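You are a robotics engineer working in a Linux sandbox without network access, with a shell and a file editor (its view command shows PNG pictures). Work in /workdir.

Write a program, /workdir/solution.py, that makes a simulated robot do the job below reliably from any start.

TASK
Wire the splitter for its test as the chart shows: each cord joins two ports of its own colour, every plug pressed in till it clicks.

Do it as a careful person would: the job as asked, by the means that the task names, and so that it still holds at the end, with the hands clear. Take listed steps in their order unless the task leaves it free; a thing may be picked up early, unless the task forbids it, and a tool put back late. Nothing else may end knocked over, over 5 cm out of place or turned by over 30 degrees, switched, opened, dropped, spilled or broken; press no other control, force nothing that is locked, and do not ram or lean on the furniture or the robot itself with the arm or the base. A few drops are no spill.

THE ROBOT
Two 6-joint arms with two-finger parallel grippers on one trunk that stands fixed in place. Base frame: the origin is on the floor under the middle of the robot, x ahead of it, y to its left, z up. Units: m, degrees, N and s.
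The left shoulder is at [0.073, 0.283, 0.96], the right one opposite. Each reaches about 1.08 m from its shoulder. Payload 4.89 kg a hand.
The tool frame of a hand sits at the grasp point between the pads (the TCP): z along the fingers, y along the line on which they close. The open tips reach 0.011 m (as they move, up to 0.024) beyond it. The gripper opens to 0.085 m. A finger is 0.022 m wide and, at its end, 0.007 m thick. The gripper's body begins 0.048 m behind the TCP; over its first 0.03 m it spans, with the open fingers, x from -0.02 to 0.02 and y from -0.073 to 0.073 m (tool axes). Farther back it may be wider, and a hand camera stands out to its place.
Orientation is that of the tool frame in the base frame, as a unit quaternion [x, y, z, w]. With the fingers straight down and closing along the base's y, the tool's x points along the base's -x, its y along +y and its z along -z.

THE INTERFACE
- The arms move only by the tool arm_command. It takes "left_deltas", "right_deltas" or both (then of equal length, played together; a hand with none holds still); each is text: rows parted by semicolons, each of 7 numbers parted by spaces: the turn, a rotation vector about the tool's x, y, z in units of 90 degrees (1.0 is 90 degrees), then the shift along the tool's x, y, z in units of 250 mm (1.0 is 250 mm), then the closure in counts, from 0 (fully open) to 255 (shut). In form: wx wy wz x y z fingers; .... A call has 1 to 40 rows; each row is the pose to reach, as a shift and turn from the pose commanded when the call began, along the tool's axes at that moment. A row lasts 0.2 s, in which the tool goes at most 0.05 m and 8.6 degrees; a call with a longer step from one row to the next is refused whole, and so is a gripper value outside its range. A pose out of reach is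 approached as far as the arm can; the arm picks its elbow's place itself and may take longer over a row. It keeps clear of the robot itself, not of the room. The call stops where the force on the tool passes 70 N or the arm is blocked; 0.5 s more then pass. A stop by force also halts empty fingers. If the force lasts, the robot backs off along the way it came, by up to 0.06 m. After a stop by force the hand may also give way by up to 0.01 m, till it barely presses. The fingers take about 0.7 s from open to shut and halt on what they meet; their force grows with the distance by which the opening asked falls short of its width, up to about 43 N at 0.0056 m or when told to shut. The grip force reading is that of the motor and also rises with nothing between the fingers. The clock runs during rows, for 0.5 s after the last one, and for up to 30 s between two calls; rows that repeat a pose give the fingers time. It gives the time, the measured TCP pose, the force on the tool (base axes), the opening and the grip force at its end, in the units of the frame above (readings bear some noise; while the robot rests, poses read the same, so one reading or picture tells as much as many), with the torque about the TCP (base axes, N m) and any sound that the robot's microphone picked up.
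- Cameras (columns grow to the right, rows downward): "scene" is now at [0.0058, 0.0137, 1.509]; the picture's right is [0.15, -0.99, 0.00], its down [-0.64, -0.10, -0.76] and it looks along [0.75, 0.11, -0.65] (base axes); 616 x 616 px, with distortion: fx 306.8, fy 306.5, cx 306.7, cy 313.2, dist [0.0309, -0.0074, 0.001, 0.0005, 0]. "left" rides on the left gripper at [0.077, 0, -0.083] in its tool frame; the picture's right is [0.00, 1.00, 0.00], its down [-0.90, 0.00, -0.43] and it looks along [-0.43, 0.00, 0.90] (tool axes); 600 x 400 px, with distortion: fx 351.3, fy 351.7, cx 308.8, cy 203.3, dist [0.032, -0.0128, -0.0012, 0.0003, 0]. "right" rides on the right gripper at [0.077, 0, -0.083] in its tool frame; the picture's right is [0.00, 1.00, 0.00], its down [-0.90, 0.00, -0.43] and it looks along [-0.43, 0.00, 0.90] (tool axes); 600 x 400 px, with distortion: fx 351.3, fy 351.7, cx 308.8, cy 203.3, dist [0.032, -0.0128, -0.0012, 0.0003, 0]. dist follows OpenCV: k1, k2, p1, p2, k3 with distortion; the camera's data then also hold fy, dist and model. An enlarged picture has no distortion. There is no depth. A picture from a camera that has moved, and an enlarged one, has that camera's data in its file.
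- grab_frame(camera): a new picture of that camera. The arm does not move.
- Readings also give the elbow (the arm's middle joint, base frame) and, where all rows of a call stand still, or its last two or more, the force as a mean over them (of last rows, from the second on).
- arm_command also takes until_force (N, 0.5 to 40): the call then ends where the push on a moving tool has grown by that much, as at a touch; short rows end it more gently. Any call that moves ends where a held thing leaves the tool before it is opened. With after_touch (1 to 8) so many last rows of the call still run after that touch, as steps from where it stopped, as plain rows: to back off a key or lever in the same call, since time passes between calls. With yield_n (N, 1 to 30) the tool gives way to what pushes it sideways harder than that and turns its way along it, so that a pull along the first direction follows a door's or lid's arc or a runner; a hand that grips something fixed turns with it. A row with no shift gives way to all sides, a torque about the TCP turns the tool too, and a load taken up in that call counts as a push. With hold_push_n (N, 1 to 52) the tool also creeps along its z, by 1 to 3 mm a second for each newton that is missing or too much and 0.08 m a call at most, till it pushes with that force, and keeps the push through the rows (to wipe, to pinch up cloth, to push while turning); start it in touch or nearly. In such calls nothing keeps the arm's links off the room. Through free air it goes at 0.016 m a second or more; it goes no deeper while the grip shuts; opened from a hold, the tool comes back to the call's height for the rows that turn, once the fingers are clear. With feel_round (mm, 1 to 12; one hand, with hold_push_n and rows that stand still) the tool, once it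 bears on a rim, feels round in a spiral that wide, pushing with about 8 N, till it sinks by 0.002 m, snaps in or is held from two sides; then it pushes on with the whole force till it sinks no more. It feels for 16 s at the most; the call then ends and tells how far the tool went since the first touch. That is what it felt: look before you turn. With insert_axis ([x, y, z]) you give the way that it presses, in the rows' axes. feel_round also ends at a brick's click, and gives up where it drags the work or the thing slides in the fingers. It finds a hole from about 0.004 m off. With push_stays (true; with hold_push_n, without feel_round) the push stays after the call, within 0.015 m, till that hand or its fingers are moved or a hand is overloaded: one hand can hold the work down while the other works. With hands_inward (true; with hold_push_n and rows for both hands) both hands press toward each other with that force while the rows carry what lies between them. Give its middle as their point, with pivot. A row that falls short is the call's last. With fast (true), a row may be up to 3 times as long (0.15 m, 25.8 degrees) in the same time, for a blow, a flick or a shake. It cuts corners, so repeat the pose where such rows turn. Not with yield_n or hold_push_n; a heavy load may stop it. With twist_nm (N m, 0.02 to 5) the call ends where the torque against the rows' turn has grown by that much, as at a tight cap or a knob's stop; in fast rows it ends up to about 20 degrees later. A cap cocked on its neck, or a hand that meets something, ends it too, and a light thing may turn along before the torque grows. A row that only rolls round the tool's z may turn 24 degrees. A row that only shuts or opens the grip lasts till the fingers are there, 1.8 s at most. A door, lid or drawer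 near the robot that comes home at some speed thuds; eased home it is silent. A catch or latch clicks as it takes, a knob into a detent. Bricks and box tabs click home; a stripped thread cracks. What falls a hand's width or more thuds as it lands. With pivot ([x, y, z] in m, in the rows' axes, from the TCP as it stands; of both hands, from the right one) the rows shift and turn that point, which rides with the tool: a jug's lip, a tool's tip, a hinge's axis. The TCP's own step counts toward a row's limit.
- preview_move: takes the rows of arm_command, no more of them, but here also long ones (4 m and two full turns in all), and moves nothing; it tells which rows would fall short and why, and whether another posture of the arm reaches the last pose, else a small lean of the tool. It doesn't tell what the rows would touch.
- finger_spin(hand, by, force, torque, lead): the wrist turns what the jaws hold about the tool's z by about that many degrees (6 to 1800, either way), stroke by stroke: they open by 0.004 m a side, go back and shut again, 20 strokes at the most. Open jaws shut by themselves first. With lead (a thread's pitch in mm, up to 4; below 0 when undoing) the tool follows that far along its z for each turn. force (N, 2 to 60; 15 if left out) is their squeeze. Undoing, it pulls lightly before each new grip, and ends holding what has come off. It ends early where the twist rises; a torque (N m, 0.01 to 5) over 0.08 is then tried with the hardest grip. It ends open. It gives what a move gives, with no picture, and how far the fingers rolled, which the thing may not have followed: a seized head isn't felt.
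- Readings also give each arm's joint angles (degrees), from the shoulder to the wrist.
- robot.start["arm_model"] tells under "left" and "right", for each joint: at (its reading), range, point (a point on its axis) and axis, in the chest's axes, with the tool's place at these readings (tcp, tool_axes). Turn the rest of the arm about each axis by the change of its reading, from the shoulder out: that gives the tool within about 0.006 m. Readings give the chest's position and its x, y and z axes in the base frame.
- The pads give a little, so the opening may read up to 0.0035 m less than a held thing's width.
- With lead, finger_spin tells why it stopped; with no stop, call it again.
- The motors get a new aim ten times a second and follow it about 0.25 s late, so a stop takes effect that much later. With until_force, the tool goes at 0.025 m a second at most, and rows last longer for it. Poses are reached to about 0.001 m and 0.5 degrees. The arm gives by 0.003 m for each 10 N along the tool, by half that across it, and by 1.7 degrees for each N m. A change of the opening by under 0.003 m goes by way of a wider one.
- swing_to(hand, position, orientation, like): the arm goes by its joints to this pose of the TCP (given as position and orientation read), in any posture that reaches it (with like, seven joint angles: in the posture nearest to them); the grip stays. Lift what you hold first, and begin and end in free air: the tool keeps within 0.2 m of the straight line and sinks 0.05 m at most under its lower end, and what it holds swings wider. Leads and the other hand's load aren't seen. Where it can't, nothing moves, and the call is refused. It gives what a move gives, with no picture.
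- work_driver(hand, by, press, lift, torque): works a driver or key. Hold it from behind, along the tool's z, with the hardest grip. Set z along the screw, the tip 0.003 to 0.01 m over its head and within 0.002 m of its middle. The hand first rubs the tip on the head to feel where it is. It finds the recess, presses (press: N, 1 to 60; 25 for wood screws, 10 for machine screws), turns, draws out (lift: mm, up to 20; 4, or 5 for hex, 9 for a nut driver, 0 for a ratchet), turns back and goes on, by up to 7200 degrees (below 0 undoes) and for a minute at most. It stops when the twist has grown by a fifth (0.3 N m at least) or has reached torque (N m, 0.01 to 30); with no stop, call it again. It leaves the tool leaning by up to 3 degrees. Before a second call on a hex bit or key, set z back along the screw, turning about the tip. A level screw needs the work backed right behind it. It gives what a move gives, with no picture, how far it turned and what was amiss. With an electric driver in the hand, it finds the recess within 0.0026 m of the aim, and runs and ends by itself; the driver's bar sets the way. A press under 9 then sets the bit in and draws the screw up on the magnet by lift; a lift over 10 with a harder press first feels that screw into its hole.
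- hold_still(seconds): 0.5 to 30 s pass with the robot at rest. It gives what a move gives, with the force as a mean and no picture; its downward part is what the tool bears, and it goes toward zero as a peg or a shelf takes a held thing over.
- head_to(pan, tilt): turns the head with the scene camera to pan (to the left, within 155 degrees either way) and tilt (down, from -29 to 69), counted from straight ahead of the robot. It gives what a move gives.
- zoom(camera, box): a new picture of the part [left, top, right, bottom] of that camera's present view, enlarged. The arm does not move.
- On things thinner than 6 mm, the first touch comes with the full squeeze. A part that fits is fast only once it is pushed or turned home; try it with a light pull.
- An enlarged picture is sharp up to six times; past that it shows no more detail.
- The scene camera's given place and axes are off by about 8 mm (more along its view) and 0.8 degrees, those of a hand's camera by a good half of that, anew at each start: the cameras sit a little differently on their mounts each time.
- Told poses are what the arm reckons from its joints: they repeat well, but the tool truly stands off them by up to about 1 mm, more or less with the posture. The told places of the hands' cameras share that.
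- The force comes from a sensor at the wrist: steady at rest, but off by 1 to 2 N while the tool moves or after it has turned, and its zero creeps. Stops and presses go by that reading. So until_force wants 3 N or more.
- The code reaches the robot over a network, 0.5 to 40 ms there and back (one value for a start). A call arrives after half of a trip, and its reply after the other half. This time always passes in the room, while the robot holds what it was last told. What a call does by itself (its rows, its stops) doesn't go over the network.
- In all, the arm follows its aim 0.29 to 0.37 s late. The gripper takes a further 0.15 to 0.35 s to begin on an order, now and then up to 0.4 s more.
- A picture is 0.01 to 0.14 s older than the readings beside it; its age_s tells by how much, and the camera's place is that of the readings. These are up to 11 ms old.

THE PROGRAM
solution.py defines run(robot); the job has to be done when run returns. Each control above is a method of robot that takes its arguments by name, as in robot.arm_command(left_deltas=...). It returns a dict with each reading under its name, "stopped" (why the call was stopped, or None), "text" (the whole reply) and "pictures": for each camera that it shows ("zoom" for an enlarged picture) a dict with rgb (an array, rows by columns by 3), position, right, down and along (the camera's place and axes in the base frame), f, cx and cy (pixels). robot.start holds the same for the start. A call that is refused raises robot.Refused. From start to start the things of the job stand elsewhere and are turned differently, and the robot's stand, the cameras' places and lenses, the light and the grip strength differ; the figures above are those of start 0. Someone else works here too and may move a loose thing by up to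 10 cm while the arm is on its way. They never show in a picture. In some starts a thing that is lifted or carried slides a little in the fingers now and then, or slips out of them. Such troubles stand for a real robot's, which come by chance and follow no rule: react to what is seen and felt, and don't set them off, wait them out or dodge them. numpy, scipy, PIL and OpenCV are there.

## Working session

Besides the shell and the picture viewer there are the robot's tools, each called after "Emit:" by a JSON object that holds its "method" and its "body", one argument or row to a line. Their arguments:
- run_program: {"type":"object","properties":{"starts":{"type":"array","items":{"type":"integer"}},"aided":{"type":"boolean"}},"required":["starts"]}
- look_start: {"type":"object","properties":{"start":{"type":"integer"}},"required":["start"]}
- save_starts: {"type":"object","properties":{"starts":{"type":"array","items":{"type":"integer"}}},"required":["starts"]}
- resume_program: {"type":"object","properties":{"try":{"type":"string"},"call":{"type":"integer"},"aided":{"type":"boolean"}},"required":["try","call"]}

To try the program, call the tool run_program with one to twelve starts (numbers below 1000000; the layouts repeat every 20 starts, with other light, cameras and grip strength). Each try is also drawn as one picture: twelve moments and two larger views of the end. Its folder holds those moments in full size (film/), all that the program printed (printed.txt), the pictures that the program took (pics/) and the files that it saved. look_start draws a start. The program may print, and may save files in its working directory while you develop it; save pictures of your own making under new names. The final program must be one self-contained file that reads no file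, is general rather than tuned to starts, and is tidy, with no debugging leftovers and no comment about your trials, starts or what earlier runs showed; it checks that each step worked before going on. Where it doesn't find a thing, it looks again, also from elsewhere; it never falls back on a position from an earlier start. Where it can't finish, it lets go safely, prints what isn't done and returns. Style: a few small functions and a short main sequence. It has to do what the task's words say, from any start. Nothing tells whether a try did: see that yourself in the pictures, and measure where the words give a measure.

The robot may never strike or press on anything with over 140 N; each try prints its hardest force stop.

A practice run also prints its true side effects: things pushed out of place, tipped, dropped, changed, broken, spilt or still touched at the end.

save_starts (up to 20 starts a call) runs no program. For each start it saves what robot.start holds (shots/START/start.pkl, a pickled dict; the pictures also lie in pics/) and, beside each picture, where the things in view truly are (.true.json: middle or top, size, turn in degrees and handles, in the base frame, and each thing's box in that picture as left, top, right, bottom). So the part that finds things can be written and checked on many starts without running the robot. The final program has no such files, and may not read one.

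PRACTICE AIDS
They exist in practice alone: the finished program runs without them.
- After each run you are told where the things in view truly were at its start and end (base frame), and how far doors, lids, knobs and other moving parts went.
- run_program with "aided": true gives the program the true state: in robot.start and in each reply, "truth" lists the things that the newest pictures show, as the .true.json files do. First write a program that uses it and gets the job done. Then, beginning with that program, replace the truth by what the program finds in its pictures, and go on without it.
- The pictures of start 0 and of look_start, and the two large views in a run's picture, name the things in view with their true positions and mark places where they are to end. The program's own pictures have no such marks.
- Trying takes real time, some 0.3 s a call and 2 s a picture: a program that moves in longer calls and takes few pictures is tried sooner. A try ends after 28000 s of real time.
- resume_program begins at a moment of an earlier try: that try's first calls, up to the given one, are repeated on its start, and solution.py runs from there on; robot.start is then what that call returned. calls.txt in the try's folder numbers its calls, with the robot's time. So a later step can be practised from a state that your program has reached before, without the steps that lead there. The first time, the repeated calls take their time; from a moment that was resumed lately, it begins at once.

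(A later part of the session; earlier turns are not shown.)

View /tmp/m.png

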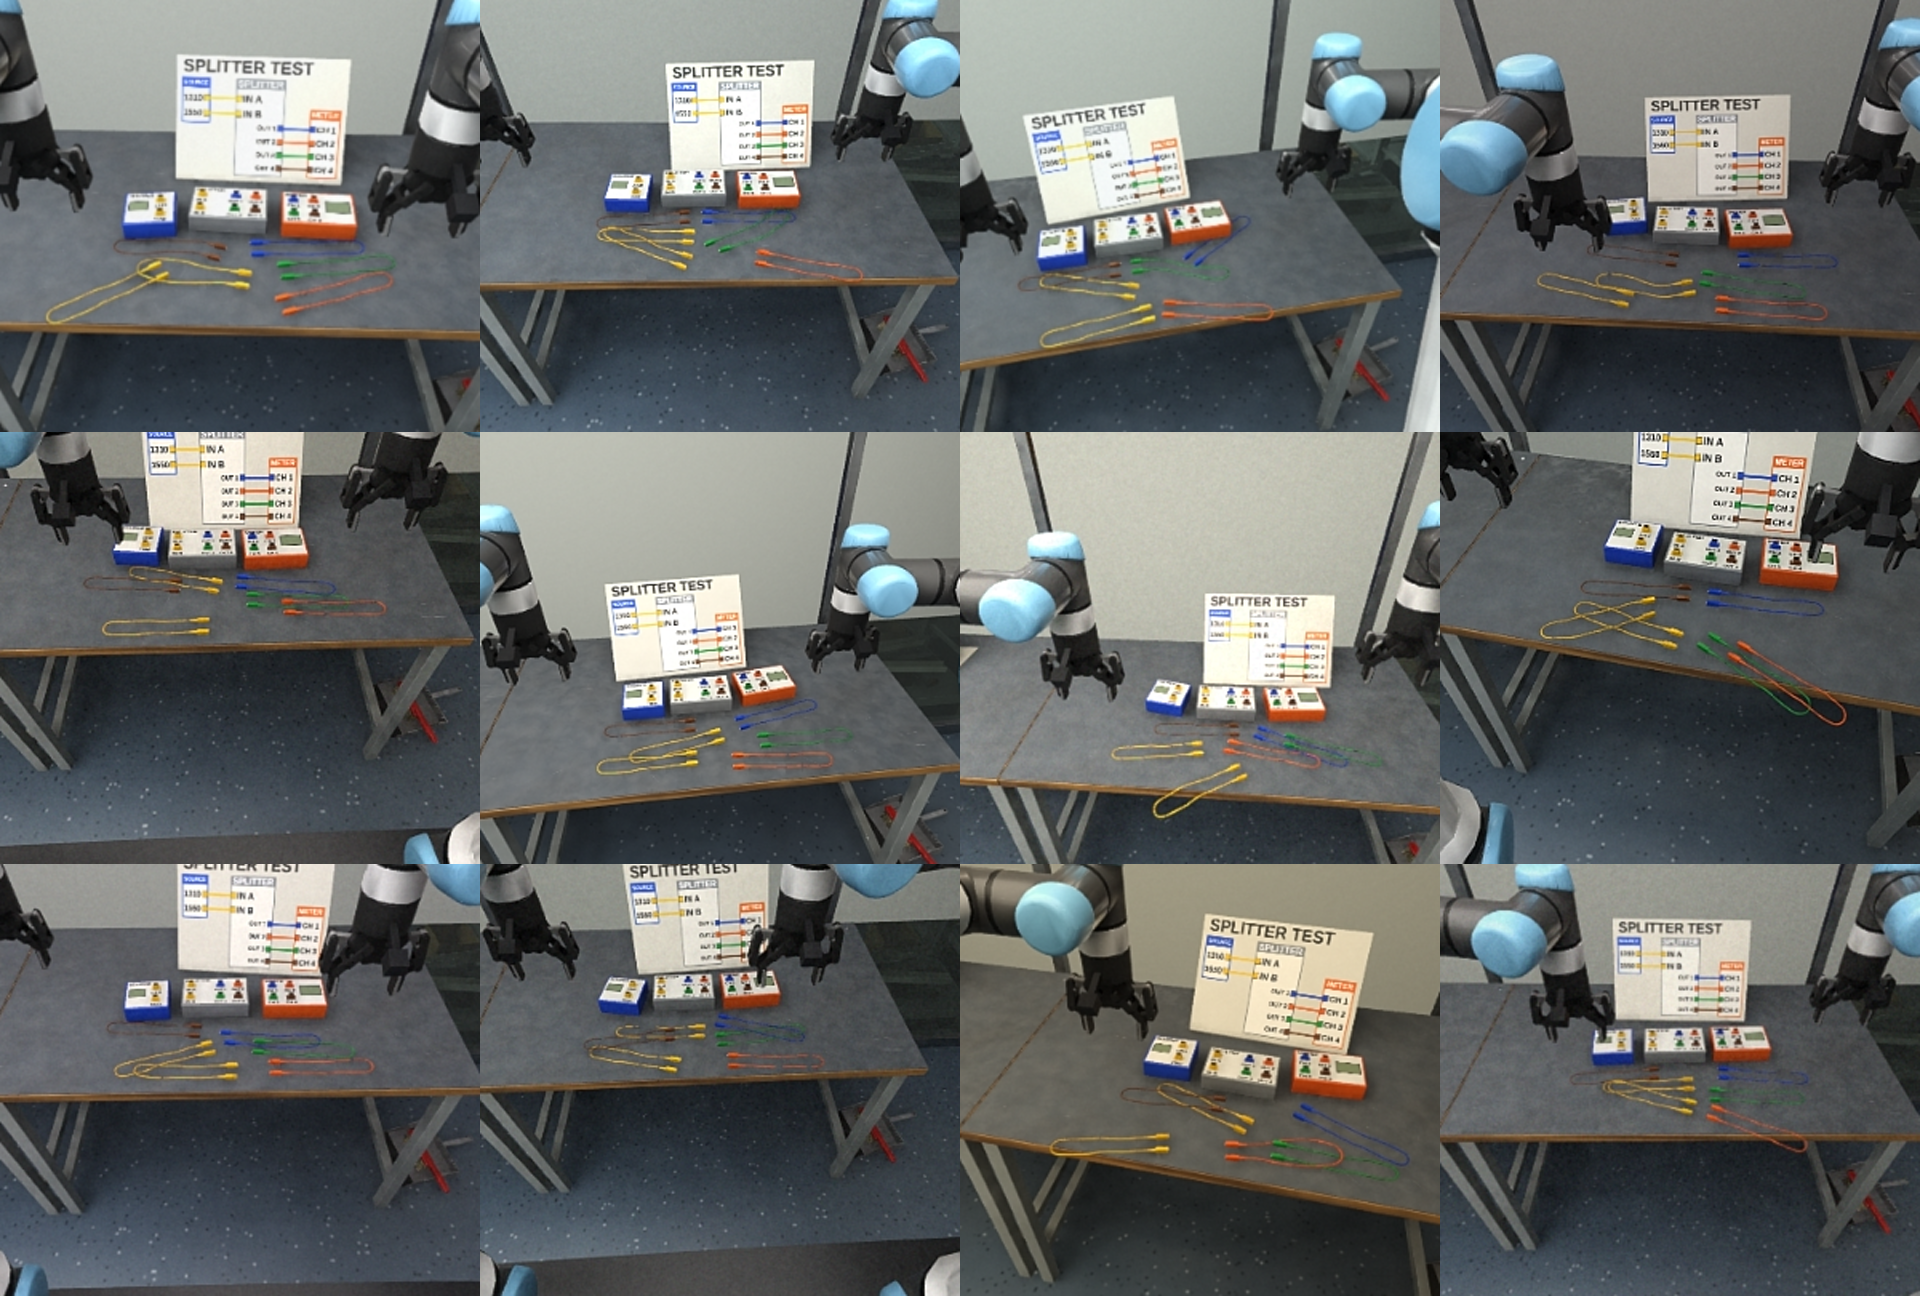

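```bash
mkdir -p /workdir/dev; cd /workdir; cat > dev/base.py <<'E'
import numpy as np, cv2, pickle
from scipy.spatial.transform import Rotation as Rot
DOWN = np.array([[-1.,0,0],[0,1,0],[0,0,-1]])
def rz(d): return Rot.from_euler('z',d,degrees=True).as_matrix()
def ry(d): return Rot.from_euler('y',d,degrees=True).as_matrix()
def rx(d): return Rot.from_euler('x',d,degrees=True).as_matrix()
class Rig:
    def __init__(s, robot):
        s.r=robot; s.last=robot.start; s.grip={'left':0,'right':0}; s.n=0
    def pose(s,h):
        return np.array(s.last[h+'_position']), Rot.from_quat(s.last[h+'_orientation']).as_matrix()
    def move(s,h,p=None,R=None,grip=None,step=0.04,turn=7.5,hold=0,**kw):
        p0,R0=s.pose(h)
        p=p0 if p is None else np.array(p,float); R=R0 if R is None else R
        if grip is not None: s.grip[h]=grip
        d=R0.T@(p-p0); w=Rot.from_matrix(R0.T@R).as_rotvec(degrees=True)
        n=int(max(1,np.ceil(np.linalg.norm(d)/step),np.ceil(np.linalg.norm(w)/turn)))
        rows=[np.r_[w*k/n/90,d*k/n/.25] for k in list(range(1,n+1))+[n]*hold]
        t='; '.join(' '.join(f'{v:.5f}' for v in r)+f' {s.grip[h]}' for r in rows)
        s.last=s.r.arm_command(**{h+'_deltas':t},**kw)
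        return s.last
    def save(s,name,pic):
        pickle.dump((pic,{k:v for k,v in s.last.items() if k!='pictures'}),open(name+'.pkl','wb'))
        cv2.imwrite(name+'.png',pic['rgb'][...,::-1])
    def shot(s,cam,name):
        p=s.r.grab_frame(camera=cam)['pictures'][cam]; s.save(name,p); return p
    def zoom(s,cam,box,name):
        p=s.r.zoom(camera=cam,box=box)['pictures']['zoom']; s.save(name,p); return p
E
cat > dev/e1.py <<'E'
def run(robot):
    g=Rig(robot)
    g.zoom('scene',[240,205,400,345],'z_scene')
    r=g.move('right',[0.5,-0.35,1.05]); print(r['text'], list(r['pictures']), r.keys())
    r=g.move('left',[0.86,0.12,0.93],DOWN); print(r['text'])
    g.shot('left','a0')
    g.zoom('left',[200,100,400,300],'a1')
    r=g.move('left',[0.70,0.17,0.80],DOWN); print(r['text'])
    g.shot('left','b0')
    g.zoom('left',[200,50,400,250],'b1')
    r=g.move('left',[0.70,0.17,0.90],DOWN)
    r=g.move('left',[0.84,0.12,0.86],ry(-20)@DOWN); print(r['text'])
    g.shot('left','c0')
    g.zoom('left',[200,100,400,300],'c1')
E
cat dev/base.py dev/e1.py > solution.py
```

```text
(no output)
```

Emit:
{"method": "run_program", "body": {
  "starts": [0],
  "aided": true
}}

```text
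start 0: the program ran to its end; ended at 10 s after 12 calls; force stops 0; side effects: none; picture: runs/002_start0/film.png
truly, at the start (base frame, m): yellow test cord middle [0.611, 0.271, 0.742]; yellow test plug middle [0.632, 0.144, 0.745], turned 164.0 degrees; yellow test plug middle [0.666, 0.155, 0.745], turned 172.0 degrees; yellow test cord middle [0.72, 0.355, 0.743]; yellow test plug middle [0.684, 0.235, 0.745], turned -89.0 degrees; yellow test plug middle [0.726, 0.224, 0.745], turned -97.0 degrees; blue test cord middle [0.775, -0.036, 0.742]; blue test plug middle [0.776, 0.093, 0.745], turned 127.0 degrees; blue test plug middle [0.811, 0.087, 0.745], turned 143.0 degrees; orange test cord middle [0.658, -0.159, 0.742]; orange test plug middle [0.647, -0.031, 0.745], turned 88.0 degrees; orange test plug middle [0.683, -0.033, 0.745], turned 80.0 degrees; green test cord middle [0.742, -0.103, 0.742]; green test plug middle [0.748, 0.025, 0.745], turned 78.0 degrees; green test plug middle [0.783, 0.018, 0.745], turned 79.0 degrees; brown test cord middle [0.708, 0.276, 0.742]
truly, at the end (base frame, m): yellow test cord middle [0.611, 0.271, 0.742]; yellow test plug middle [0.632, 0.144, 0.745], turned 164.0 degrees; yellow test plug middle [0.666, 0.155, 0.745], turned 172.0 degrees; yellow test cord middle [0.72, 0.355, 0.743]; yellow test plug middle [0.684, 0.235, 0.745], turned -89.0 degrees; yellow test plug middle [0.726, 0.224, 0.745], turned -97.0 degrees; blue test cord middle [0.775, -0.036, 0.742]; blue test plug middle [0.776, 0.093, 0.745], turned 127.0 degrees; blue test plug middle [0.811, 0.087, 0.745], turned 143.0 degrees; orange test cord middle [0.658, -0.159, 0.742]; orange test plug middle [0.647, -0.031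, 0.745], turned 88.0 degrees; orange test plug middle [0.683, -0.033, 0.745], turned 80.0 degrees; green test cord middle [0.742, -0.103, 0.742]; green test plug middle [0.748, 0.025, 0.745], turned 78.0 degrees; green test plug middle [0.783, 0.018, 0.745], turned 79.0 degrees; brown test cord middle [0.708, 0.276, 0.742]
, "right joints allow a turn about the tool's z of", 'chest position', 'chest axes', 'head pan, tilt', 'truth', 'pictures'])
t: 4.7
left_position: [0.86, 0.1198, 0.9299]
left_orientation: [0.0, 1.0, 0.001, -0.001]
left_force: [-0.5, -0.7, -0.2]
left_torque: [0.08, -0.08, 0.01]
left_opening: 0.0853
left_grasp_force: 0.0
left_joint angles: [11.6, 56.2, 0.0, 37.4, 93.4, 90.0, 11.6]
left_elbow: [0.405, 0.3419, 1.1961]
right_position: [0.5, -0.3503, 1.0502]
right_orientation: [0.0, 1.0, 0.0, 0.0]
right_force: [-0.3, 0.2, -0.4]
right_torque: [-0.03, -0.03, 0.0]
right_opening: 0.0853
right_grasp_force: 0.0
right_joint angles: [-8.5, -7.7, 0.0, 110.9, 103.2, 90.0, -8.5]
right_elbow: [0.004, -0.4049, 1.3809]
left joints allow a turn about the tool's z of: [180.0, -160.0]
chest position: [0.0, 0.0, 0.96]
chest axes: [[1.0, -0.0001, -0.0001], [0.0001, 1.0, 0.0001], [0.0001, -0.0001, 1.0]]
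head pan, tilt: [8.5, 40.3]
t: 6.7
left_position: [0.6998, 0.1699, 0.7999]
left_orientation: [0.0, 1.0, -0.001, 0.001]
left_force: [0.0, -0.5, 0.4]
left_torque: [0.08, -0.01, 0.01]
left_opening: 0.0853
left_grasp_force: 0.0
left_joint angles: [10.1, 39.3, 0.0, 89.8, 129.2, 90.0, 10.1]
left_elbow: [0.324, 0.3662, 1.289]
right_position: [0.5, -0.3501, 1.0502]
right_orientation: [0.0, 1.0, 0.0, 0.0]
right_force: [0.1, 0.2, 0.6]
right_torque: [-0.03, 0.02, 0.0]
right_opening: 0.0853
right_grasp_force: 0.0
right_joint angles: [-8.5, -7.7, 0.0, 110.8, 103.1, 90.0, -8.5]
right_elbow: [0.0051, -0.405, 1.3811]
left joints allow a turn about the tool's z of: [180.0, -160.0]
chest position: [-0.0001, 0.0001, 0.96]
chest axes: [[1.0, 0.0001, 0.0], [-0.0001, 1.0, 0.0], [0.0, 0.0, 1.0]]
head pan, tilt: [8.5, 40.3]
t: 9.5
left_position: [0.8398, 0.1197, 0.8607]
left_orientation: [-0.001, 0.985, -0.001, 0.172]
left_force: [0.2, -1.3, 1.3]
left_torque: [0.15, 0.09, 0.07]
left_opening: 0.0853
left_grasp_force: 0.1
left_joint angles: [13.1, 47.3, 0.0, 72.2, 138.8, 94.3, 12.4]
left_elbow: [0.3633, 0.342, 1.2481]
right_position: [0.5, -0.3503, 1.0502]
right_orientation: [0.0, 1.0, 0.0, 0.0]
right_force: [-0.8, 0.7, 0.0]
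right_torque: [-0.09, -0.09, -0.01]
right_opening: 0.0853
right_grasp_force: 0.1
right_joint angles: [-8.5, -7.7, 0.0, 110.9, 103.2, 90.0, -8.5]
right_elbow: [0.0051, -0.405, 1.3811]
left joints allow a turn about the tool's z of: [180.0, -160.0]
chest position: [-0.0001, 0.0, 0.96]
chest axes: [[1.0, -0.0001, 0.0], [0.0001, 1.0, 0.0001], [0.0, -0.0001, 1.0]]
head pan, tilt: [8.5, 40.3]
```

```bash
cd /workdir/runs/002_start0; ls . pics film; cat calls.txt; python3 -c "
import cv2,numpy as np
ims=[cv2.imread(n+'.png') for n in 'a0 a1 b0 b1 c0 c1'.split()]
print([i.shape for i in ims])
f=lambda im: cv2.resize(im,(int(im.shape[1]*500/im.shape[0]),500))
cv2.imwrite('/tmp/m.png',np.vstack([np.hstack([f(ims[i]),f(ims[i+1])]) for i in (0,2,4)]))
"
```

```text
.:
a0.pkl
a0.png
a1.pkl
a1.png
b0.pkl
b0.png
b1.pkl
b1.png
c0.pkl
c0.png
c1.pkl
c1.png
calls.txt
film
film.png
pics
printed.txt
solution.py
z_scene.pkl
z_scene.png

film:
00_0s.png
01_0s.png
02_0s.png
03_7s.png
04_7s.png
05_7s.png
06_7s.png
07_7s.png
08_7s.png
09_10s.png
10_10s.png
11_10s.png

pics:
000_left.json
000_left.png
000_right.json
000_right.png
000_scene.json
000_scene.png
001_zoom.json
001_zoom.png
004_left.json
004_left.png
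005_zoom.json
005_zoom.png
008_left.json
008_left.png
009_zoom.json
009_zoom.png
012_left.json
012_left.png
013_zoom.json
013_zoom.png
1 0.1 s zoom
2 2.0 s arm_command
3 4.7 s arm_command
4 4.7 s grab_frame
5 4.7 s zoom
6 6.7 s arm_command
7 6.7 s grab_frame
8 6.7 s zoom
9 8.0 s arm_command
10 9.5 s arm_command
11 9.5 s grab_frame
12 9.5 s zoom
[(400, 600, 3), (396, 600, 3), (400, 600, 3), (396, 600, 3), (400, 600, 3), (396, 600, 3)]
```

View /tmp/m.png

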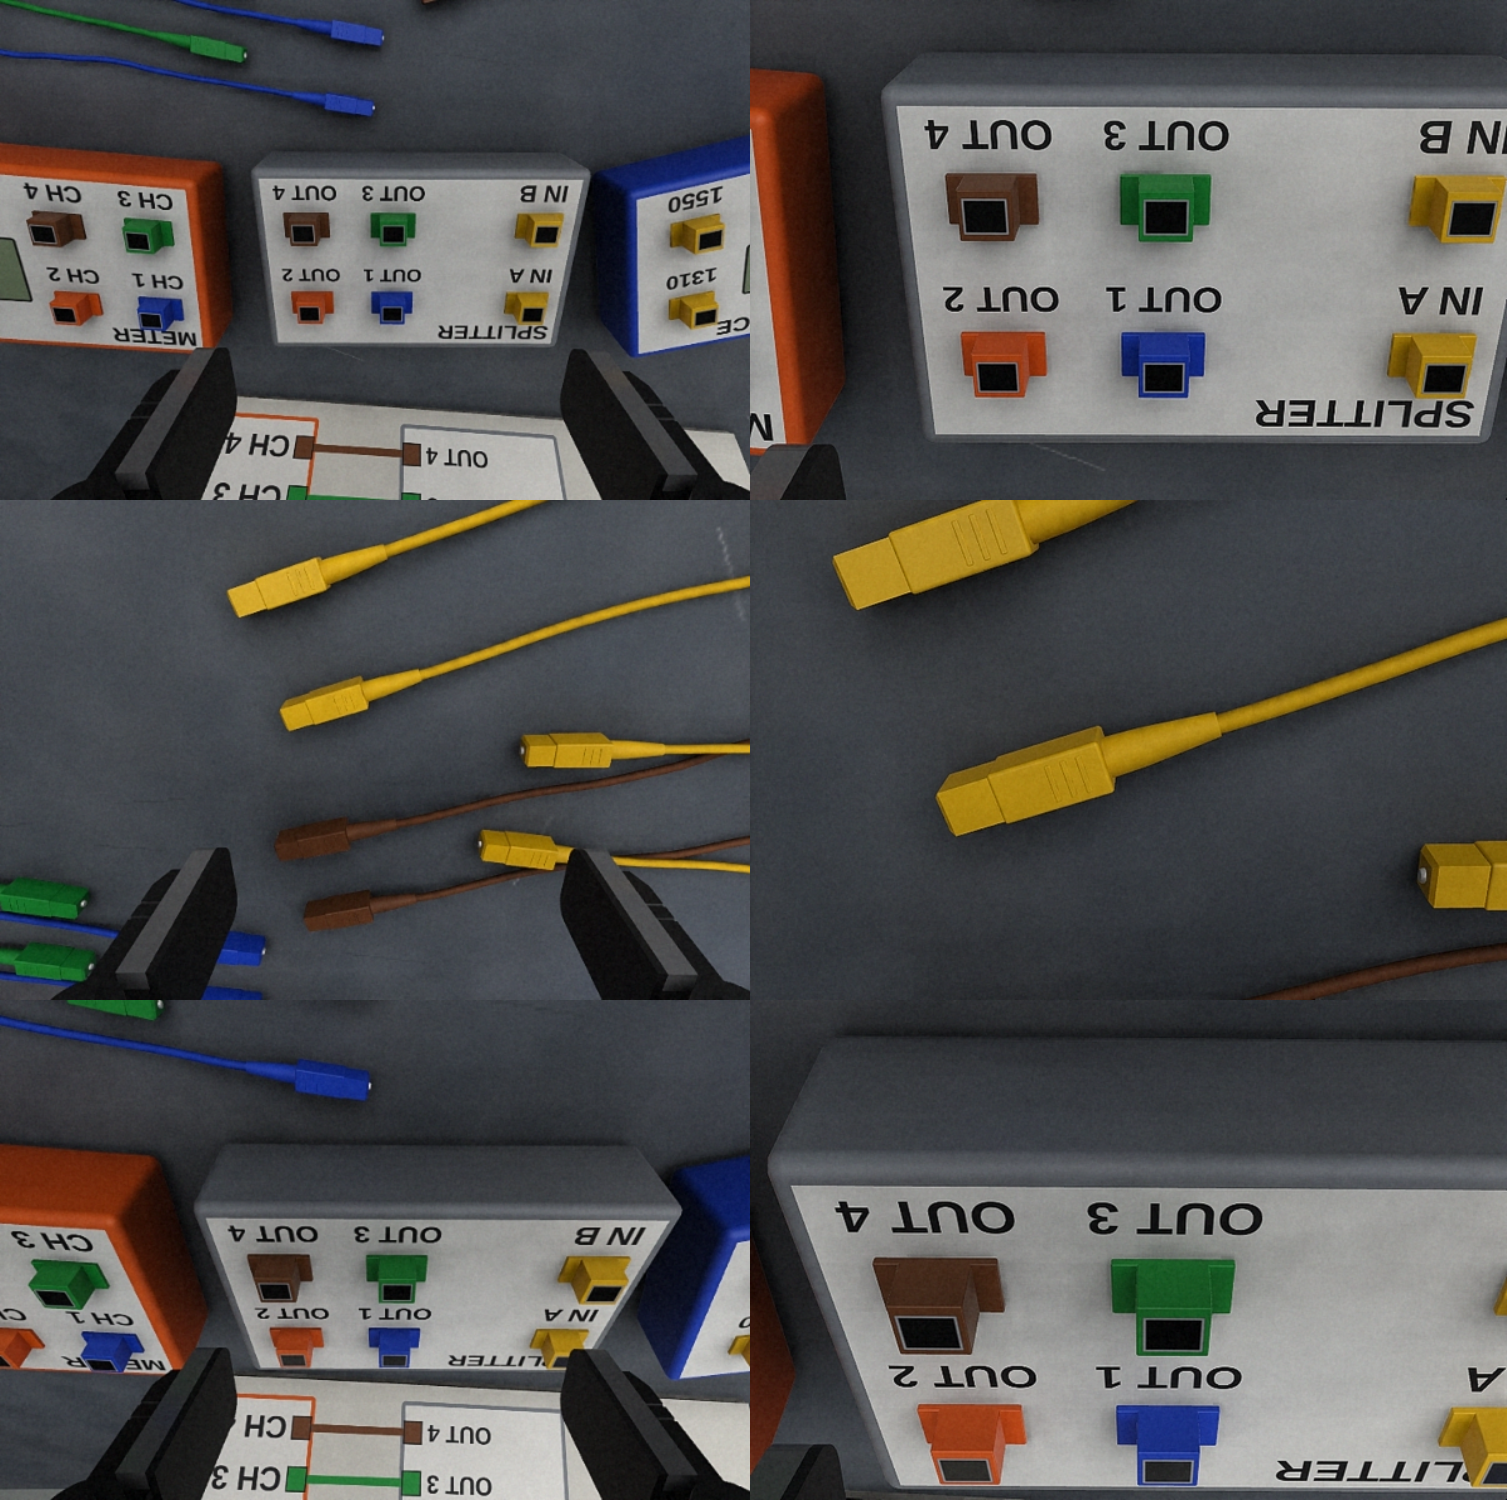

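```bash
cd /workdir; cat >> dev/base.py <<'E'
CAM_P=np.array([0.077,0,-0.083])
def look_pose(target,dist,yaw,pitch):
    """tool pose whose camera looks at target; pitch: camera's lean from vertical"""
    R=rz(yaw)@ry(25.5-pitch)@DOWN
    along=R@np.array([-0.4305,0,0.9026])
    return np.array(target)-dist*along-R@CAM_P, R
E
cat > dev/e2.py <<'E'
import time
def run(robot):
    g=Rig(robot)
    r=g.move('right',[0.5,-0.4,1.05])
    T=[0.90,0.10,0.80]
    k=0
    for dist,yaw,pitch in [(0.30,0,15),(0.2,0,5),(0.2,-45,35),(0.2,35,35),(0.2,0,60)]:
        p,R=look_pose(T,dist,yaw,pitch)
        r=g.move('left',p,R); print(r['left_position'],p,r['left_joint angles'],r['stopped'])
        g.shot('left',f'v{k}')
        g.zoom('left',[200,133,400,267],f'z{k}')
        k+=1
    r=g.move('left',[0.7,0.2,0.95],DOWN)
    T=[0.666,0.155,0.745]
    for dist,yaw,pitch in [(0.16,0,0),(0.17,-75,0),(0.17,-75,55),(0.17,15,65)]:
        p,R=look_pose(T,dist,yaw,pitch)
        r=g.move('left',p,R); print(r['left_position'],p,r['left_joint angles'],r['stopped'])
        g.shot('left',f'v{k}')
        g.zoom('left',[225,150,375,250],f'z{k}')
        k+=1
    r=g.move('left',[0.7,0.2,0.95],DOWN,grip=255,hold=5); print(r['text'])
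    g.shot('left','closed')
    for c in (225,200,180,150):
        r=g.move('left',grip=c,hold=3); print(c,r['left_opening'])
        g.shot('left',f'c{c}')
E
cat dev/base.py dev/e2.py > solution.py
```

```text
(no output)
```

Emit:
{"method": "run_program", "body": {
  "starts": [0]
}}

```text
start 0: the program ran to its end; ended at 35 s after 39 calls; force stops 0; side effects: none; picture: runs/003_start0/film.png
truly, at the start (base frame, m): yellow test cord middle [0.611, 0.271, 0.742]; yellow test plug middle [0.632, 0.144, 0.745], turned 164.0 degrees; yellow test plug middle [0.666, 0.155, 0.745], turned 172.0 degrees; yellow test cord middle [0.72, 0.355, 0.743]; yellow test plug middle [0.684, 0.235, 0.745], turned -89.0 degrees; yellow test plug middle [0.726, 0.224, 0.745], turned -97.0 degrees; blue test cord middle [0.775, -0.036, 0.742]; blue test plug middle [0.776, 0.093, 0.745], turned 127.0 degrees; blue test plug middle [0.811, 0.087, 0.745], turned 143.0 degrees; orange test cord middle [0.658, -0.159, 0.742]; orange test plug middle [0.647, -0.031, 0.745], turned 88.0 degrees; orange test plug middle [0.683, -0.033, 0.745], turned 80.0 degrees; green test cord middle [0.742, -0.103, 0.742]; green test plug middle [0.748, 0.025, 0.745], turned 78.0 degrees; green test plug middle [0.783, 0.018, 0.745], turned 79.0 degrees; brown test cord middle [0.708, 0.276, 0.742]
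truly, at the end (base frame, m): yellow test cord middle [0.611, 0.271, 0.742]; yellow test plug middle [0.632, 0.144, 0.745], turned 164.0 degrees; yellow test plug middle [0.666, 0.155, 0.745], turned 172.0 degrees; yellow test cord middle [0.72, 0.355, 0.743]; yellow test plug middle [0.684, 0.235, 0.745], turned -89.0 degrees; yellow test plug middle [0.726, 0.224, 0.745], turned -97.0 degrees; blue test cord middle [0.775, -0.036, 0.742]; blue test plug middle [0.776, 0.093, 0.745], turned 127.0 degrees; blue test plug middle [0.811, 0.087, 0.745], turned 143.0 degrees; orange test cord middle [0.658, -0.159, 0.742]; orange test plug middle [0.647, -0.031, 0.745], turned 88.0 degrees; orange test plug middle [0.683, -0.033, 0.745], turned 80.0 degrees; green test cord middle [0.742, -0.103, 0.742]; green test plug middle [0.748, 0.025, 0.745], turned 78.0 degrees; green test plug middle [0.783, 0.018, 0.745], turned 79.0 degrees; brown test cord middle [0.708, 0.276, 0.742]
[0.8447, 0.1301, 1.001] [0.88294344 0.1        0.99413919] [10.6, 66.9, 0.0, 3.9, 62.4, 88.4, 10.5] None
[0.8449, 0.1302, 0.9977] [0.92562851 0.1        0.89453116] [10.6, 66.4, 0.0, 5.6, 63.4, 88.4, 10.5] None
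[0.8816, 0.1169, 0.8949] [0.88227238 0.11772762 0.89468064] [9.9, 54.9, 0.0, 47.4, 109.9, 84.3, -34.7] None
[0.8804, 0.0865, 0.8943] [0.87946333 0.08562007 0.89468064] [15.4, 59.5, 0.0, 38.3, 103.9, 97.0, 50.0] None
[0.8371, 0.0996, 0.8753] [0.83726452 0.1        0.87521449] [15.8, 46.1, 0.0, 80.8, 160.4, 98.8, 13.0] None
[0.6985, 0.1555, 0.7971] [0.69976926 0.155      0.79693743] [9.9, 51.5, 0.0, 63.7, 89.8, 86.2, 9.0] None
[0.6749, 0.1232, 0.8062] [0.67474017 0.12238124 0.80693751] [21.5, 46.8, 0.0, 73.6, 104.4, 110.0, -50.3] None
[0.6581, 0.1846, 0.809] [0.65788165 0.18529809 0.80818819] [-1.3, 32.4, 0.0, 110.4, 150.7, 61.7, -74.2] None
[0.6258, 0.1441, 0.8024] [0.62556357 0.14416509 0.80178142] [22.0, 38.3, 0.0, 118.0, 189.7, 112.0, 30.0] None
t: 27.9
left_position: [0.6998, 0.2, 0.9493]
left_orientation: [-0.003, 1.0, 0.001, 0.0]
left_force: [-0.3, -0.5, -0.4]
left_mean force: [-0.65, -0.55, -0.32]
left_torque: [0.06, -0.04, -0.01]
left_opening: 0.0
left_grasp_force: 34.7
left_joint angles: [7.6, 27.9, 0.0, 83.7, 111.6, 90.1, 7.9]
left_elbow: [0.2561, 0.3869, 1.3358]
right_position: [0.5003, -0.4002, 1.0504]
right_orientation: [0.0, 1.0, 0.0, 0.0]
right_force: [-0.4, 0.0, 0.9]
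right_mean force: [-0.24, -0.09, 0.33]
right_torque: [-0.01, -0.06, -0.01]
right_opening: 0.0853
right_grasp_force: 0.0
right_joint angles: [-15.1, -8.4, 0.0, 111.4, 103.0, 90.0, -15.1]
right_elbow: [0.0021, -0.397, 1.3801]
left joints allow a turn about the tool's z of: [180.0, -160.0]
chest position: [-0.0001, 0.0001, 0.96]
chest axes: [[1.0, 0.0, 0.0], [0.0, 1.0, 0.0], [0.0, 0.0, 1.0]]
head pan, tilt: [8.5, 40.3]
225 0.0099
200 0.0181
180 0.0248
150 0.0349
```

```bash
cd /workdir/runs/003_start0; python3 -c "
import cv2,numpy as np
ims=[cv2.imread(n+'.png') for n in 'v0 z1 z2 z4 z5 z6 z7 z8 c225'.split()]
print([i.shape for i in ims])
f=lambda im: cv2.resize(im,(600,400))
cv2.imwrite('/tmp/m.png',np.vstack([np.hstack([f(ims[i+j]) for j in range(3)]) for i in (0,3,6)]))
"
```

```text
[(400, 600, 3), (396, 600, 3), (396, 600, 3), (396, 600, 3), (396, 600, 3), (396, 600, 3), (396, 600, 3), (396, 600, 3), (400, 600, 3)]
```

View /tmp/m.png

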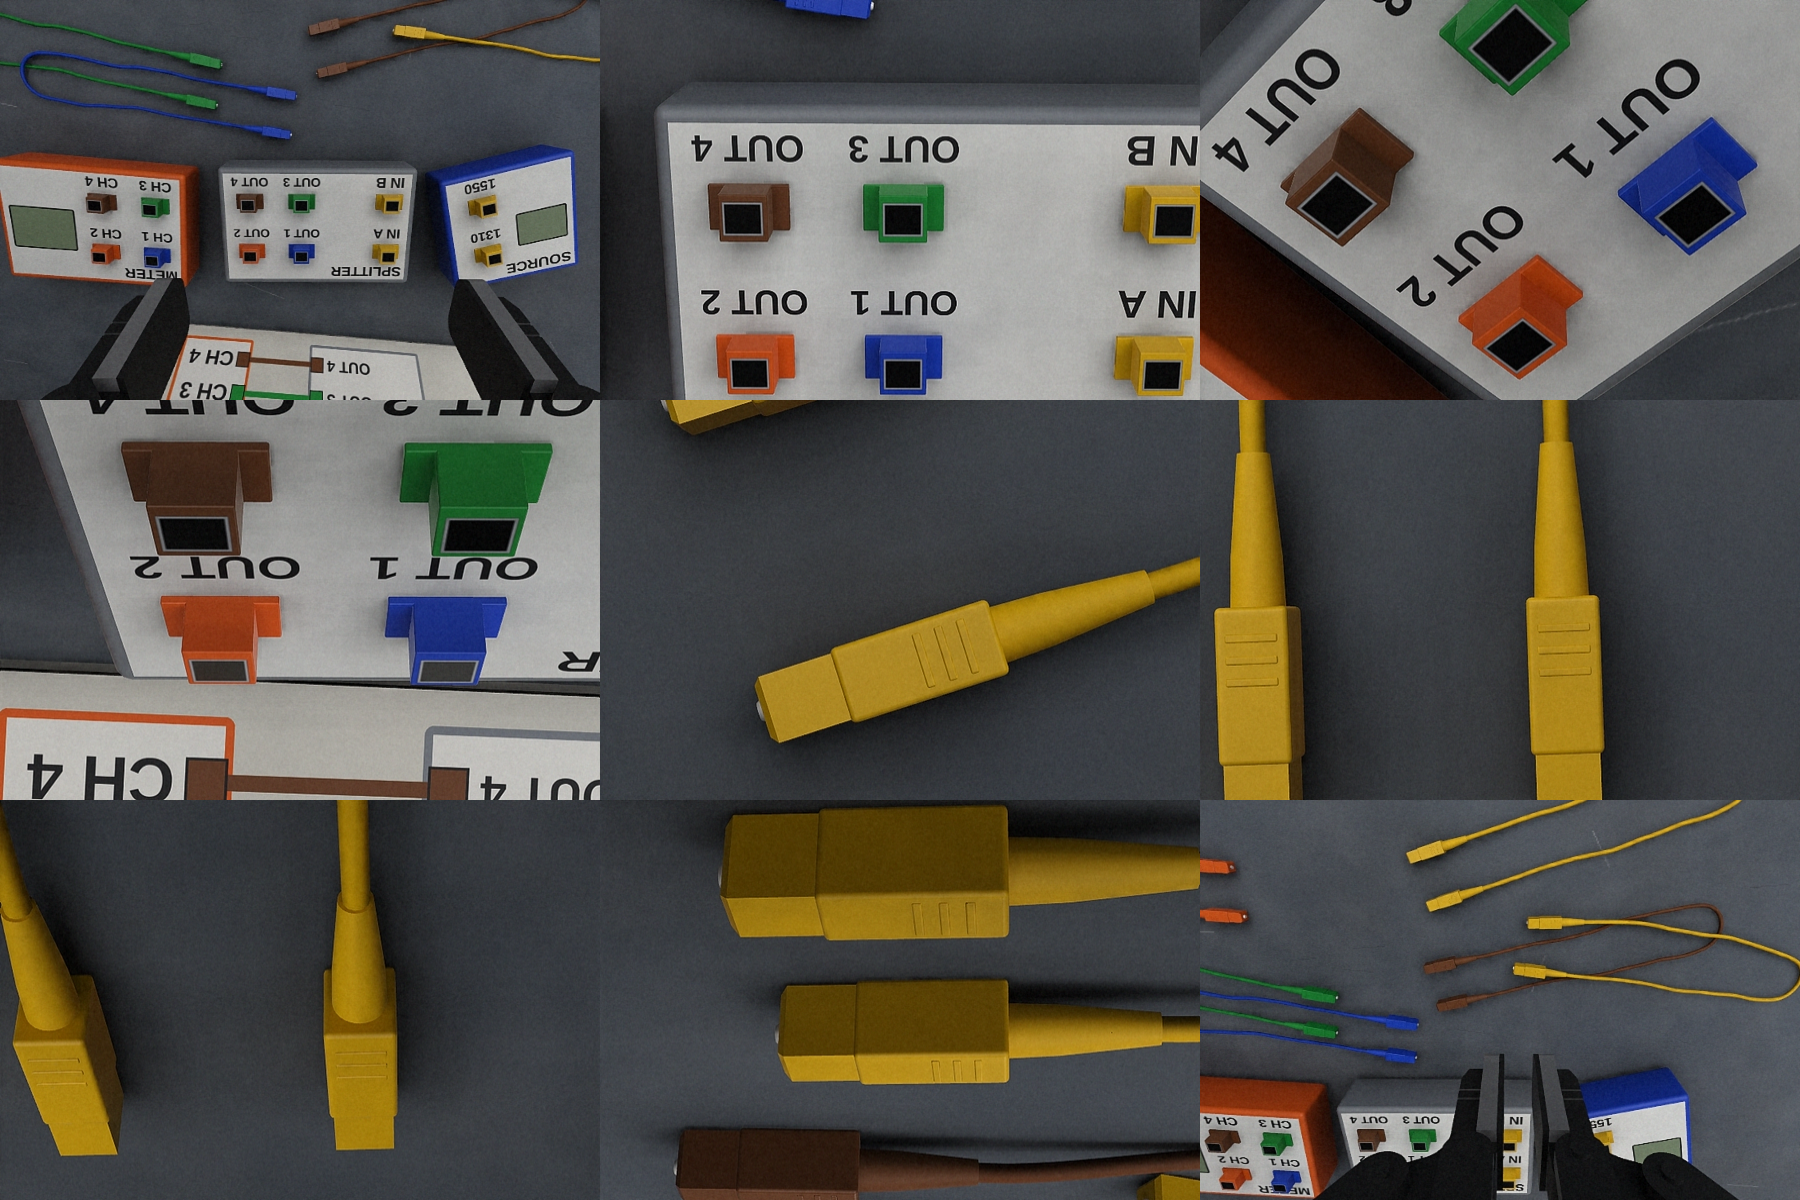

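```bash
cd /workdir; cat > dev/tri.py <<'E'
import pickle,numpy as np,cv2,sys
from scipy.optimize import least_squares
from scipy.spatial.transform import Rotation as Rot
def quads(pic):
    im=pic['rgb']; v=im.max(2)
    m=(cv2.GaussianBlur(v,(0,0),1)<35).astype(np.uint8)
    cs,_=cv2.findContours(m,cv2.RETR_EXTERNAL,cv2.CHAIN_APPROX_NONE)
    out=[]
    for c in cs:
        a=cv2.contourArea(c)
        if a<400 or a>8000: continue
        q=cv2.approxPolyDP(c,0.04*cv2.arcLength(c,True),True)[:,0].astype(float)
        if len(q)!=4 or cv2.contourArea(q.astype(np.float32))<0.8*a: continue
        x,y,w,h=cv2.boundingRect(c)
        if x<3 or y<3 or x+w>597 or y+h>393: continue
        g=im.min(2).astype(np.float32); cen=q.mean(0); L=[]
        for i in range(4):
            a_,b=q[i],q[(i+1)%4]; d=(b-a_)/np.linalg.norm(b-a_); n=np.array([d[1],-d[0]])
            if n@(a_-cen)<0:n=-n
            P=[]
            for t in np.linspace(.2,.8,15):
                o=a_+t*(b-a_); s=np.arange(-4,4.01,.1); xy=(o+s[:,None]*n).astype(np.float32)
                pr=cv2.remap(g,xy[None,:,0],xy[None,:,1],cv2.INTER_LINEAR)[0]
                k=np.argmax(pr>(pr[:10].mean()+pr.max())/2); P.append(xy[k])
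            vx,vy,x0,y0=cv2.fitLine(np.array(P),cv2.DIST_HUBER,0,.01,.01)[:,0]
            L.append(np.cross([x0,y0,1],[x0+vx,y0+vy,1]))
        Q=np.array([np.cross(L[i-1],L[i]) for i in range(4)]); out.append(Q[:,:2]/Q[:,2:])
    return out
def ray(p,uv):
    M=np.array([p['right'],p['down'],p['along']]).T
    return np.c_[(uv[:,0]-p['cx'])/p['f'],(uv[:,1]-p['cy'])/p.get('fy',p['f']),np.ones(len(uv))]@M.T
for k in range(5):
    p,st=pickle.load(open(f'runs/003_start0/z{k}.pkl','rb'))
    if k==0: print({a:b for a,b in p.items() if a!='rgb'})
    for z in (0.795,0.80):
      for q in quads(p):
        r=ray(p,q); X=p['position']+r*((z-p['position'][2])/r[:,2:])
        e=np.roll(X,-1,0)-X
        print(k,z,X.mean(0).round(4),(np.linalg.norm(e,axis=1)*1e3).round(2),np.degrees(np.arctan2(e[:,1],e[:,0])).round(0))
E
python3 dev/tri.py
```

```text
{'position': array([0.7813, 0.1302, 1.0952]), 'right': array([-9.e-04,  1.e+00,  2.e-04]), 'down': array([9.570e-01, 7.000e-04, 2.901e-01]), 'along': array([ 2.901e-01,  4.000e-04, -9.570e-01]), 'f': 1039.9, 'cx': 325.8, 'cy': 207.4, 'age_s': 0.096}
0 0.795 [0.9249 0.2045 0.795 ] [ 9.04 10.76  9.05 10.74] [ -1.  90. 180. -90.]
0 0.795 [0.9246 0.1233 0.795 ] [ 9.05 10.78  9.08 10.83] [ -0.  89. 180. -90.]
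0 0.795 [0.9245 0.0753 0.795 ] [ 9.24 10.86  9.03 10.73] [ -1.  90. 179. -91.]
0 0.795 [0.8749 0.2047 0.795 ] [ 8.94 10.81  9.1  10.7 ] [  -1.   89. -180.  -90.]
0 0.795 [0.8745 0.1236 0.795 ] [ 9.08 10.87  9.03 10.78] [ -1.  90. 180. -90.]
0 0.795 [0.8743 0.0756 0.795 ] [ 9.1  10.82  8.99 10.84] [ -0.  90. 180. -91.]
0 0.8 [0.9225 0.2033 0.8   ] [ 8.89 10.58  8.9  10.56] [ -1.  90. 180. -90.]
0 0.8 [0.9222 0.1234 0.8   ] [ 8.9  10.61  8.93 10.65] [ -0.  89. 180. -90.]
0 0.8 [0.9221 0.0762 0.8   ] [ 9.09 10.68  8.88 10.55] [ -1.  90. 179. -91.]
0 0.8 [0.8733 0.2035 0.8   ] [ 8.79 10.63  8.95 10.53] [  -1.   89. -180.  -90.]
0 0.8 [0.8729 0.1237 0.8   ] [ 8.93 10.68  8.88 10.6 ] [ -1.  90. 180. -90.]
0 0.8 [0.8727 0.0765 0.8   ] [ 8.95 10.64  8.84 10.66] [ -0.  90. 180. -91.]
1 0.795 [0.9255 0.2045 0.795 ] [ 9.06 10.68  9.04 10.88] [  1.  90. 180. -90.]
1 0.795 [0.9252 0.1231 0.795 ] [ 9.16 10.82  9.08 10.8 ] [ -1.  90. 180. -90.]
1 0.795 [0.925  0.0751 0.795 ] [ 8.93 10.77  9.03 10.91] [ -0.  90. 179. -90.]
1 0.795 [0.8754 0.2047 0.795 ] [ 9.08 10.74  9.09 10.84] [  0.  89. 180. -91.]
1 0.795 [0.8749 0.1234 0.795 ] [ 9.03 10.83  9.08 10.74] [ -1.  90. 180. -90.]
1 0.795 [0.8747 0.0755 0.795 ] [ 9.17 10.79  9.13 10.92] [  0.  90. 179. -90.]
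1 0.8 [0.9231 0.2032 0.8   ] [ 8.9  10.5   8.89 10.69] [  1.  90. 180. -90.]
1 0.8 [0.9228 0.1233 0.8   ] [ 9.01 10.64  8.93 10.62] [ -1.  90. 180. -90.]
1 0.8 [0.9226 0.076  0.8   ] [ 8.78 10.59  8.88 10.72] [ -0.  90. 179. -90.]
1 0.8 [0.8738 0.2034 0.8   ] [ 8.92 10.56  8.94 10.65] [  0.  89. 180. -91.]
1 0.8 [0.8734 0.1235 0.8   ] [ 8.88 10.65  8.93 10.56] [ -1.  90. 180. -90.]
1 0.8 [0.8732 0.0764 0.8   ] [ 9.02 10.61  8.98 10.74] [  0.  90. 179. -90.]
2 0.795 [0.9269 0.0693 0.795 ] [11.25  9.38 11.21  9.42] [-90.  -0.  90. 180.]
2 0.795 [0.927  0.1189 0.795 ] [11.21  9.39 11.19  9.36] [-90.  -0.  90. 180.]
2 0.795 [0.8751 0.0698 0.795 ] [11.21  9.41 11.23  9.36] [-90.  -1.  90. 180.]
2 0.795 [0.8753 0.1193 0.795 ] [11.17  9.37 11.18  9.36] [-90.  -1.  90. 180.]
2 0.8 [0.9237 0.0726 0.8   ] [10.92  9.1  10.88  9.14] [-90.  -0.  90. 180.]
2 0.8 [0.9238 0.1207 0.8   ] [10.88  9.12 10.86  9.09] [-90.  -0.  90. 180.]
2 0.8 [0.8735 0.0731 0.8   ] [10.88  9.13 10.9   9.08] [-90.  -1.  90. 180.]
2 0.8 [0.8737 0.1211 0.8   ] [10.85  9.1  10.85  9.08] [-90.  -1.  90. 180.]
3 0.795 [0.9233 0.1304 0.795 ] [ 9.38 11.18  9.39 11.17] [  -0.   90. -180.  -90.]
3 0.795 [0.923 0.081 0.795] [ 9.33 11.16  9.42 11.16] [ -0.  89. 180. -90.]
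3 0.795 [0.8716 0.1305 0.795 ] [ 9.35 11.19  9.38 11.17] [ -0.  90. 180. -90.]
3 0.8 [0.9199 0.1276 0.8   ] [ 9.1  10.85  9.11 10.84] [  -0.   90. -180.  -90.]
3 0.8 [0.9196 0.0796 0.8   ] [ 9.05 10.83  9.14 10.83] [ -0.  89. 180. -90.]
3 0.8 [0.8697 0.1277 0.8   ] [ 9.07 10.86  9.1  10.84] [ -0.  90. 180. -90.]
4 0.795 [0.8838 0.1271 0.795 ] [11.61  9.91 11.64  9.78] [ 89. 180. -90.  -0.]
4 0.795 [0.8832 0.0757 0.795 ] [ 9.87 11.66  9.75 11.57] [ -1.  90. 180. -91.]
4 0.8 [0.8764 0.1258 0.8   ] [11.06  9.44 11.08  9.32] [ 89. 180. -90.  -0.]
4 0.8 [0.8758 0.0768 0.8   ] [ 9.4  11.11  9.29 11.02] [ -1.  90. 180. -91.]
```

```bash
cd /workdir; cat > dev/e3.py <<'E'
def frame(z,y):
    z=np.array(z,float); z/=np.linalg.norm(z); y=np.array(y,float); y-=z*(y@z); y/=np.linalg.norm(y)
    return np.array([np.cross(y,z),y,z]).T
def brief(r,h): print(r['t'],r['stopped'],r[h+'_position'],r[h+'_force'],r[h+'_opening'],r[h+'_grasp_force'],r[h+'_joint angles'],[l for l in r['text'].split('\n') if not l.startswith(('left_','right_','chest','head','t:'))])
def run(robot):
    g=Rig(robot); k=[0]
    def snap():
        g.zoom('scene',[200,250,400,400],f's{k[0]}'); g.shot('right',f'r{k[0]}'); g.shot('left',f'l{k[0]}'); k[0]+=1
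    p,R=look_pose([0.78,0.15,0.8],0.36,55,60)
    brief(g.move('right',p,R),'right')
    c=np.array([0.666,0.155,0.745]); n=np.array([0.28,-0.96,0]); up=np.array([0,0,1.])
    b=np.radians(40)
    z=n*np.cos(b)-up*np.sin(b); x=n*np.sin(b)+up*np.cos(b); R=np.array([x,np.cross(z,x),z]).T
    corner=c+n*(0.0225-0.020)+up*(0.7412-0.745)
    p=corner-R@np.array([-0.011,0,0.024])
    brief(g.move('left',p+[0,0,0.1],R,grip=190),'left')
    brief(g.move('left',p+[0,0,0.01],R),'left')
    snap()
    brief(g.move('left',p-[0,0,0.005],R,until_force=4),'left')
    brief(g.move('left',g.pose('left')[0]+[0,0,0.0015],R),'left')
    brief(g.move('left',grip=255),'left')
    g.zoom('left',[230,170,390,330],'h0')
    brief(g.move('left',p+[0,0,0.1],R),'left')
    g.zoom('left',[230,170,390,330],'h1')
    snap()
    side=np.cross(up,n)
    R2=Rot.from_rotvec(side*np.pi/2).as_matrix()@R
    brief(g.move('left',[0.76,0.22,0.88],R2),'left')
    snap()
    R3=rz(73.7)@R2
    brief(g.move('left',[0.87,0.20,0.86],rz(73.7+90)@R2 if 0 else R3),'left')
    snap()
    brief(g.move('left',[0.76,0.16,0.86],R3),'left')
    brief(g.move('left',[0.76,0.16,0.80],R3),'left')
    brief(g.move('left',grip=150),'left')
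    brief(g.move('left',[0.70,0.16,0.95],R3),'left')
    snap()
E
cat dev/base.py dev/e3.py > solution.py
```

```text
(no output)
```

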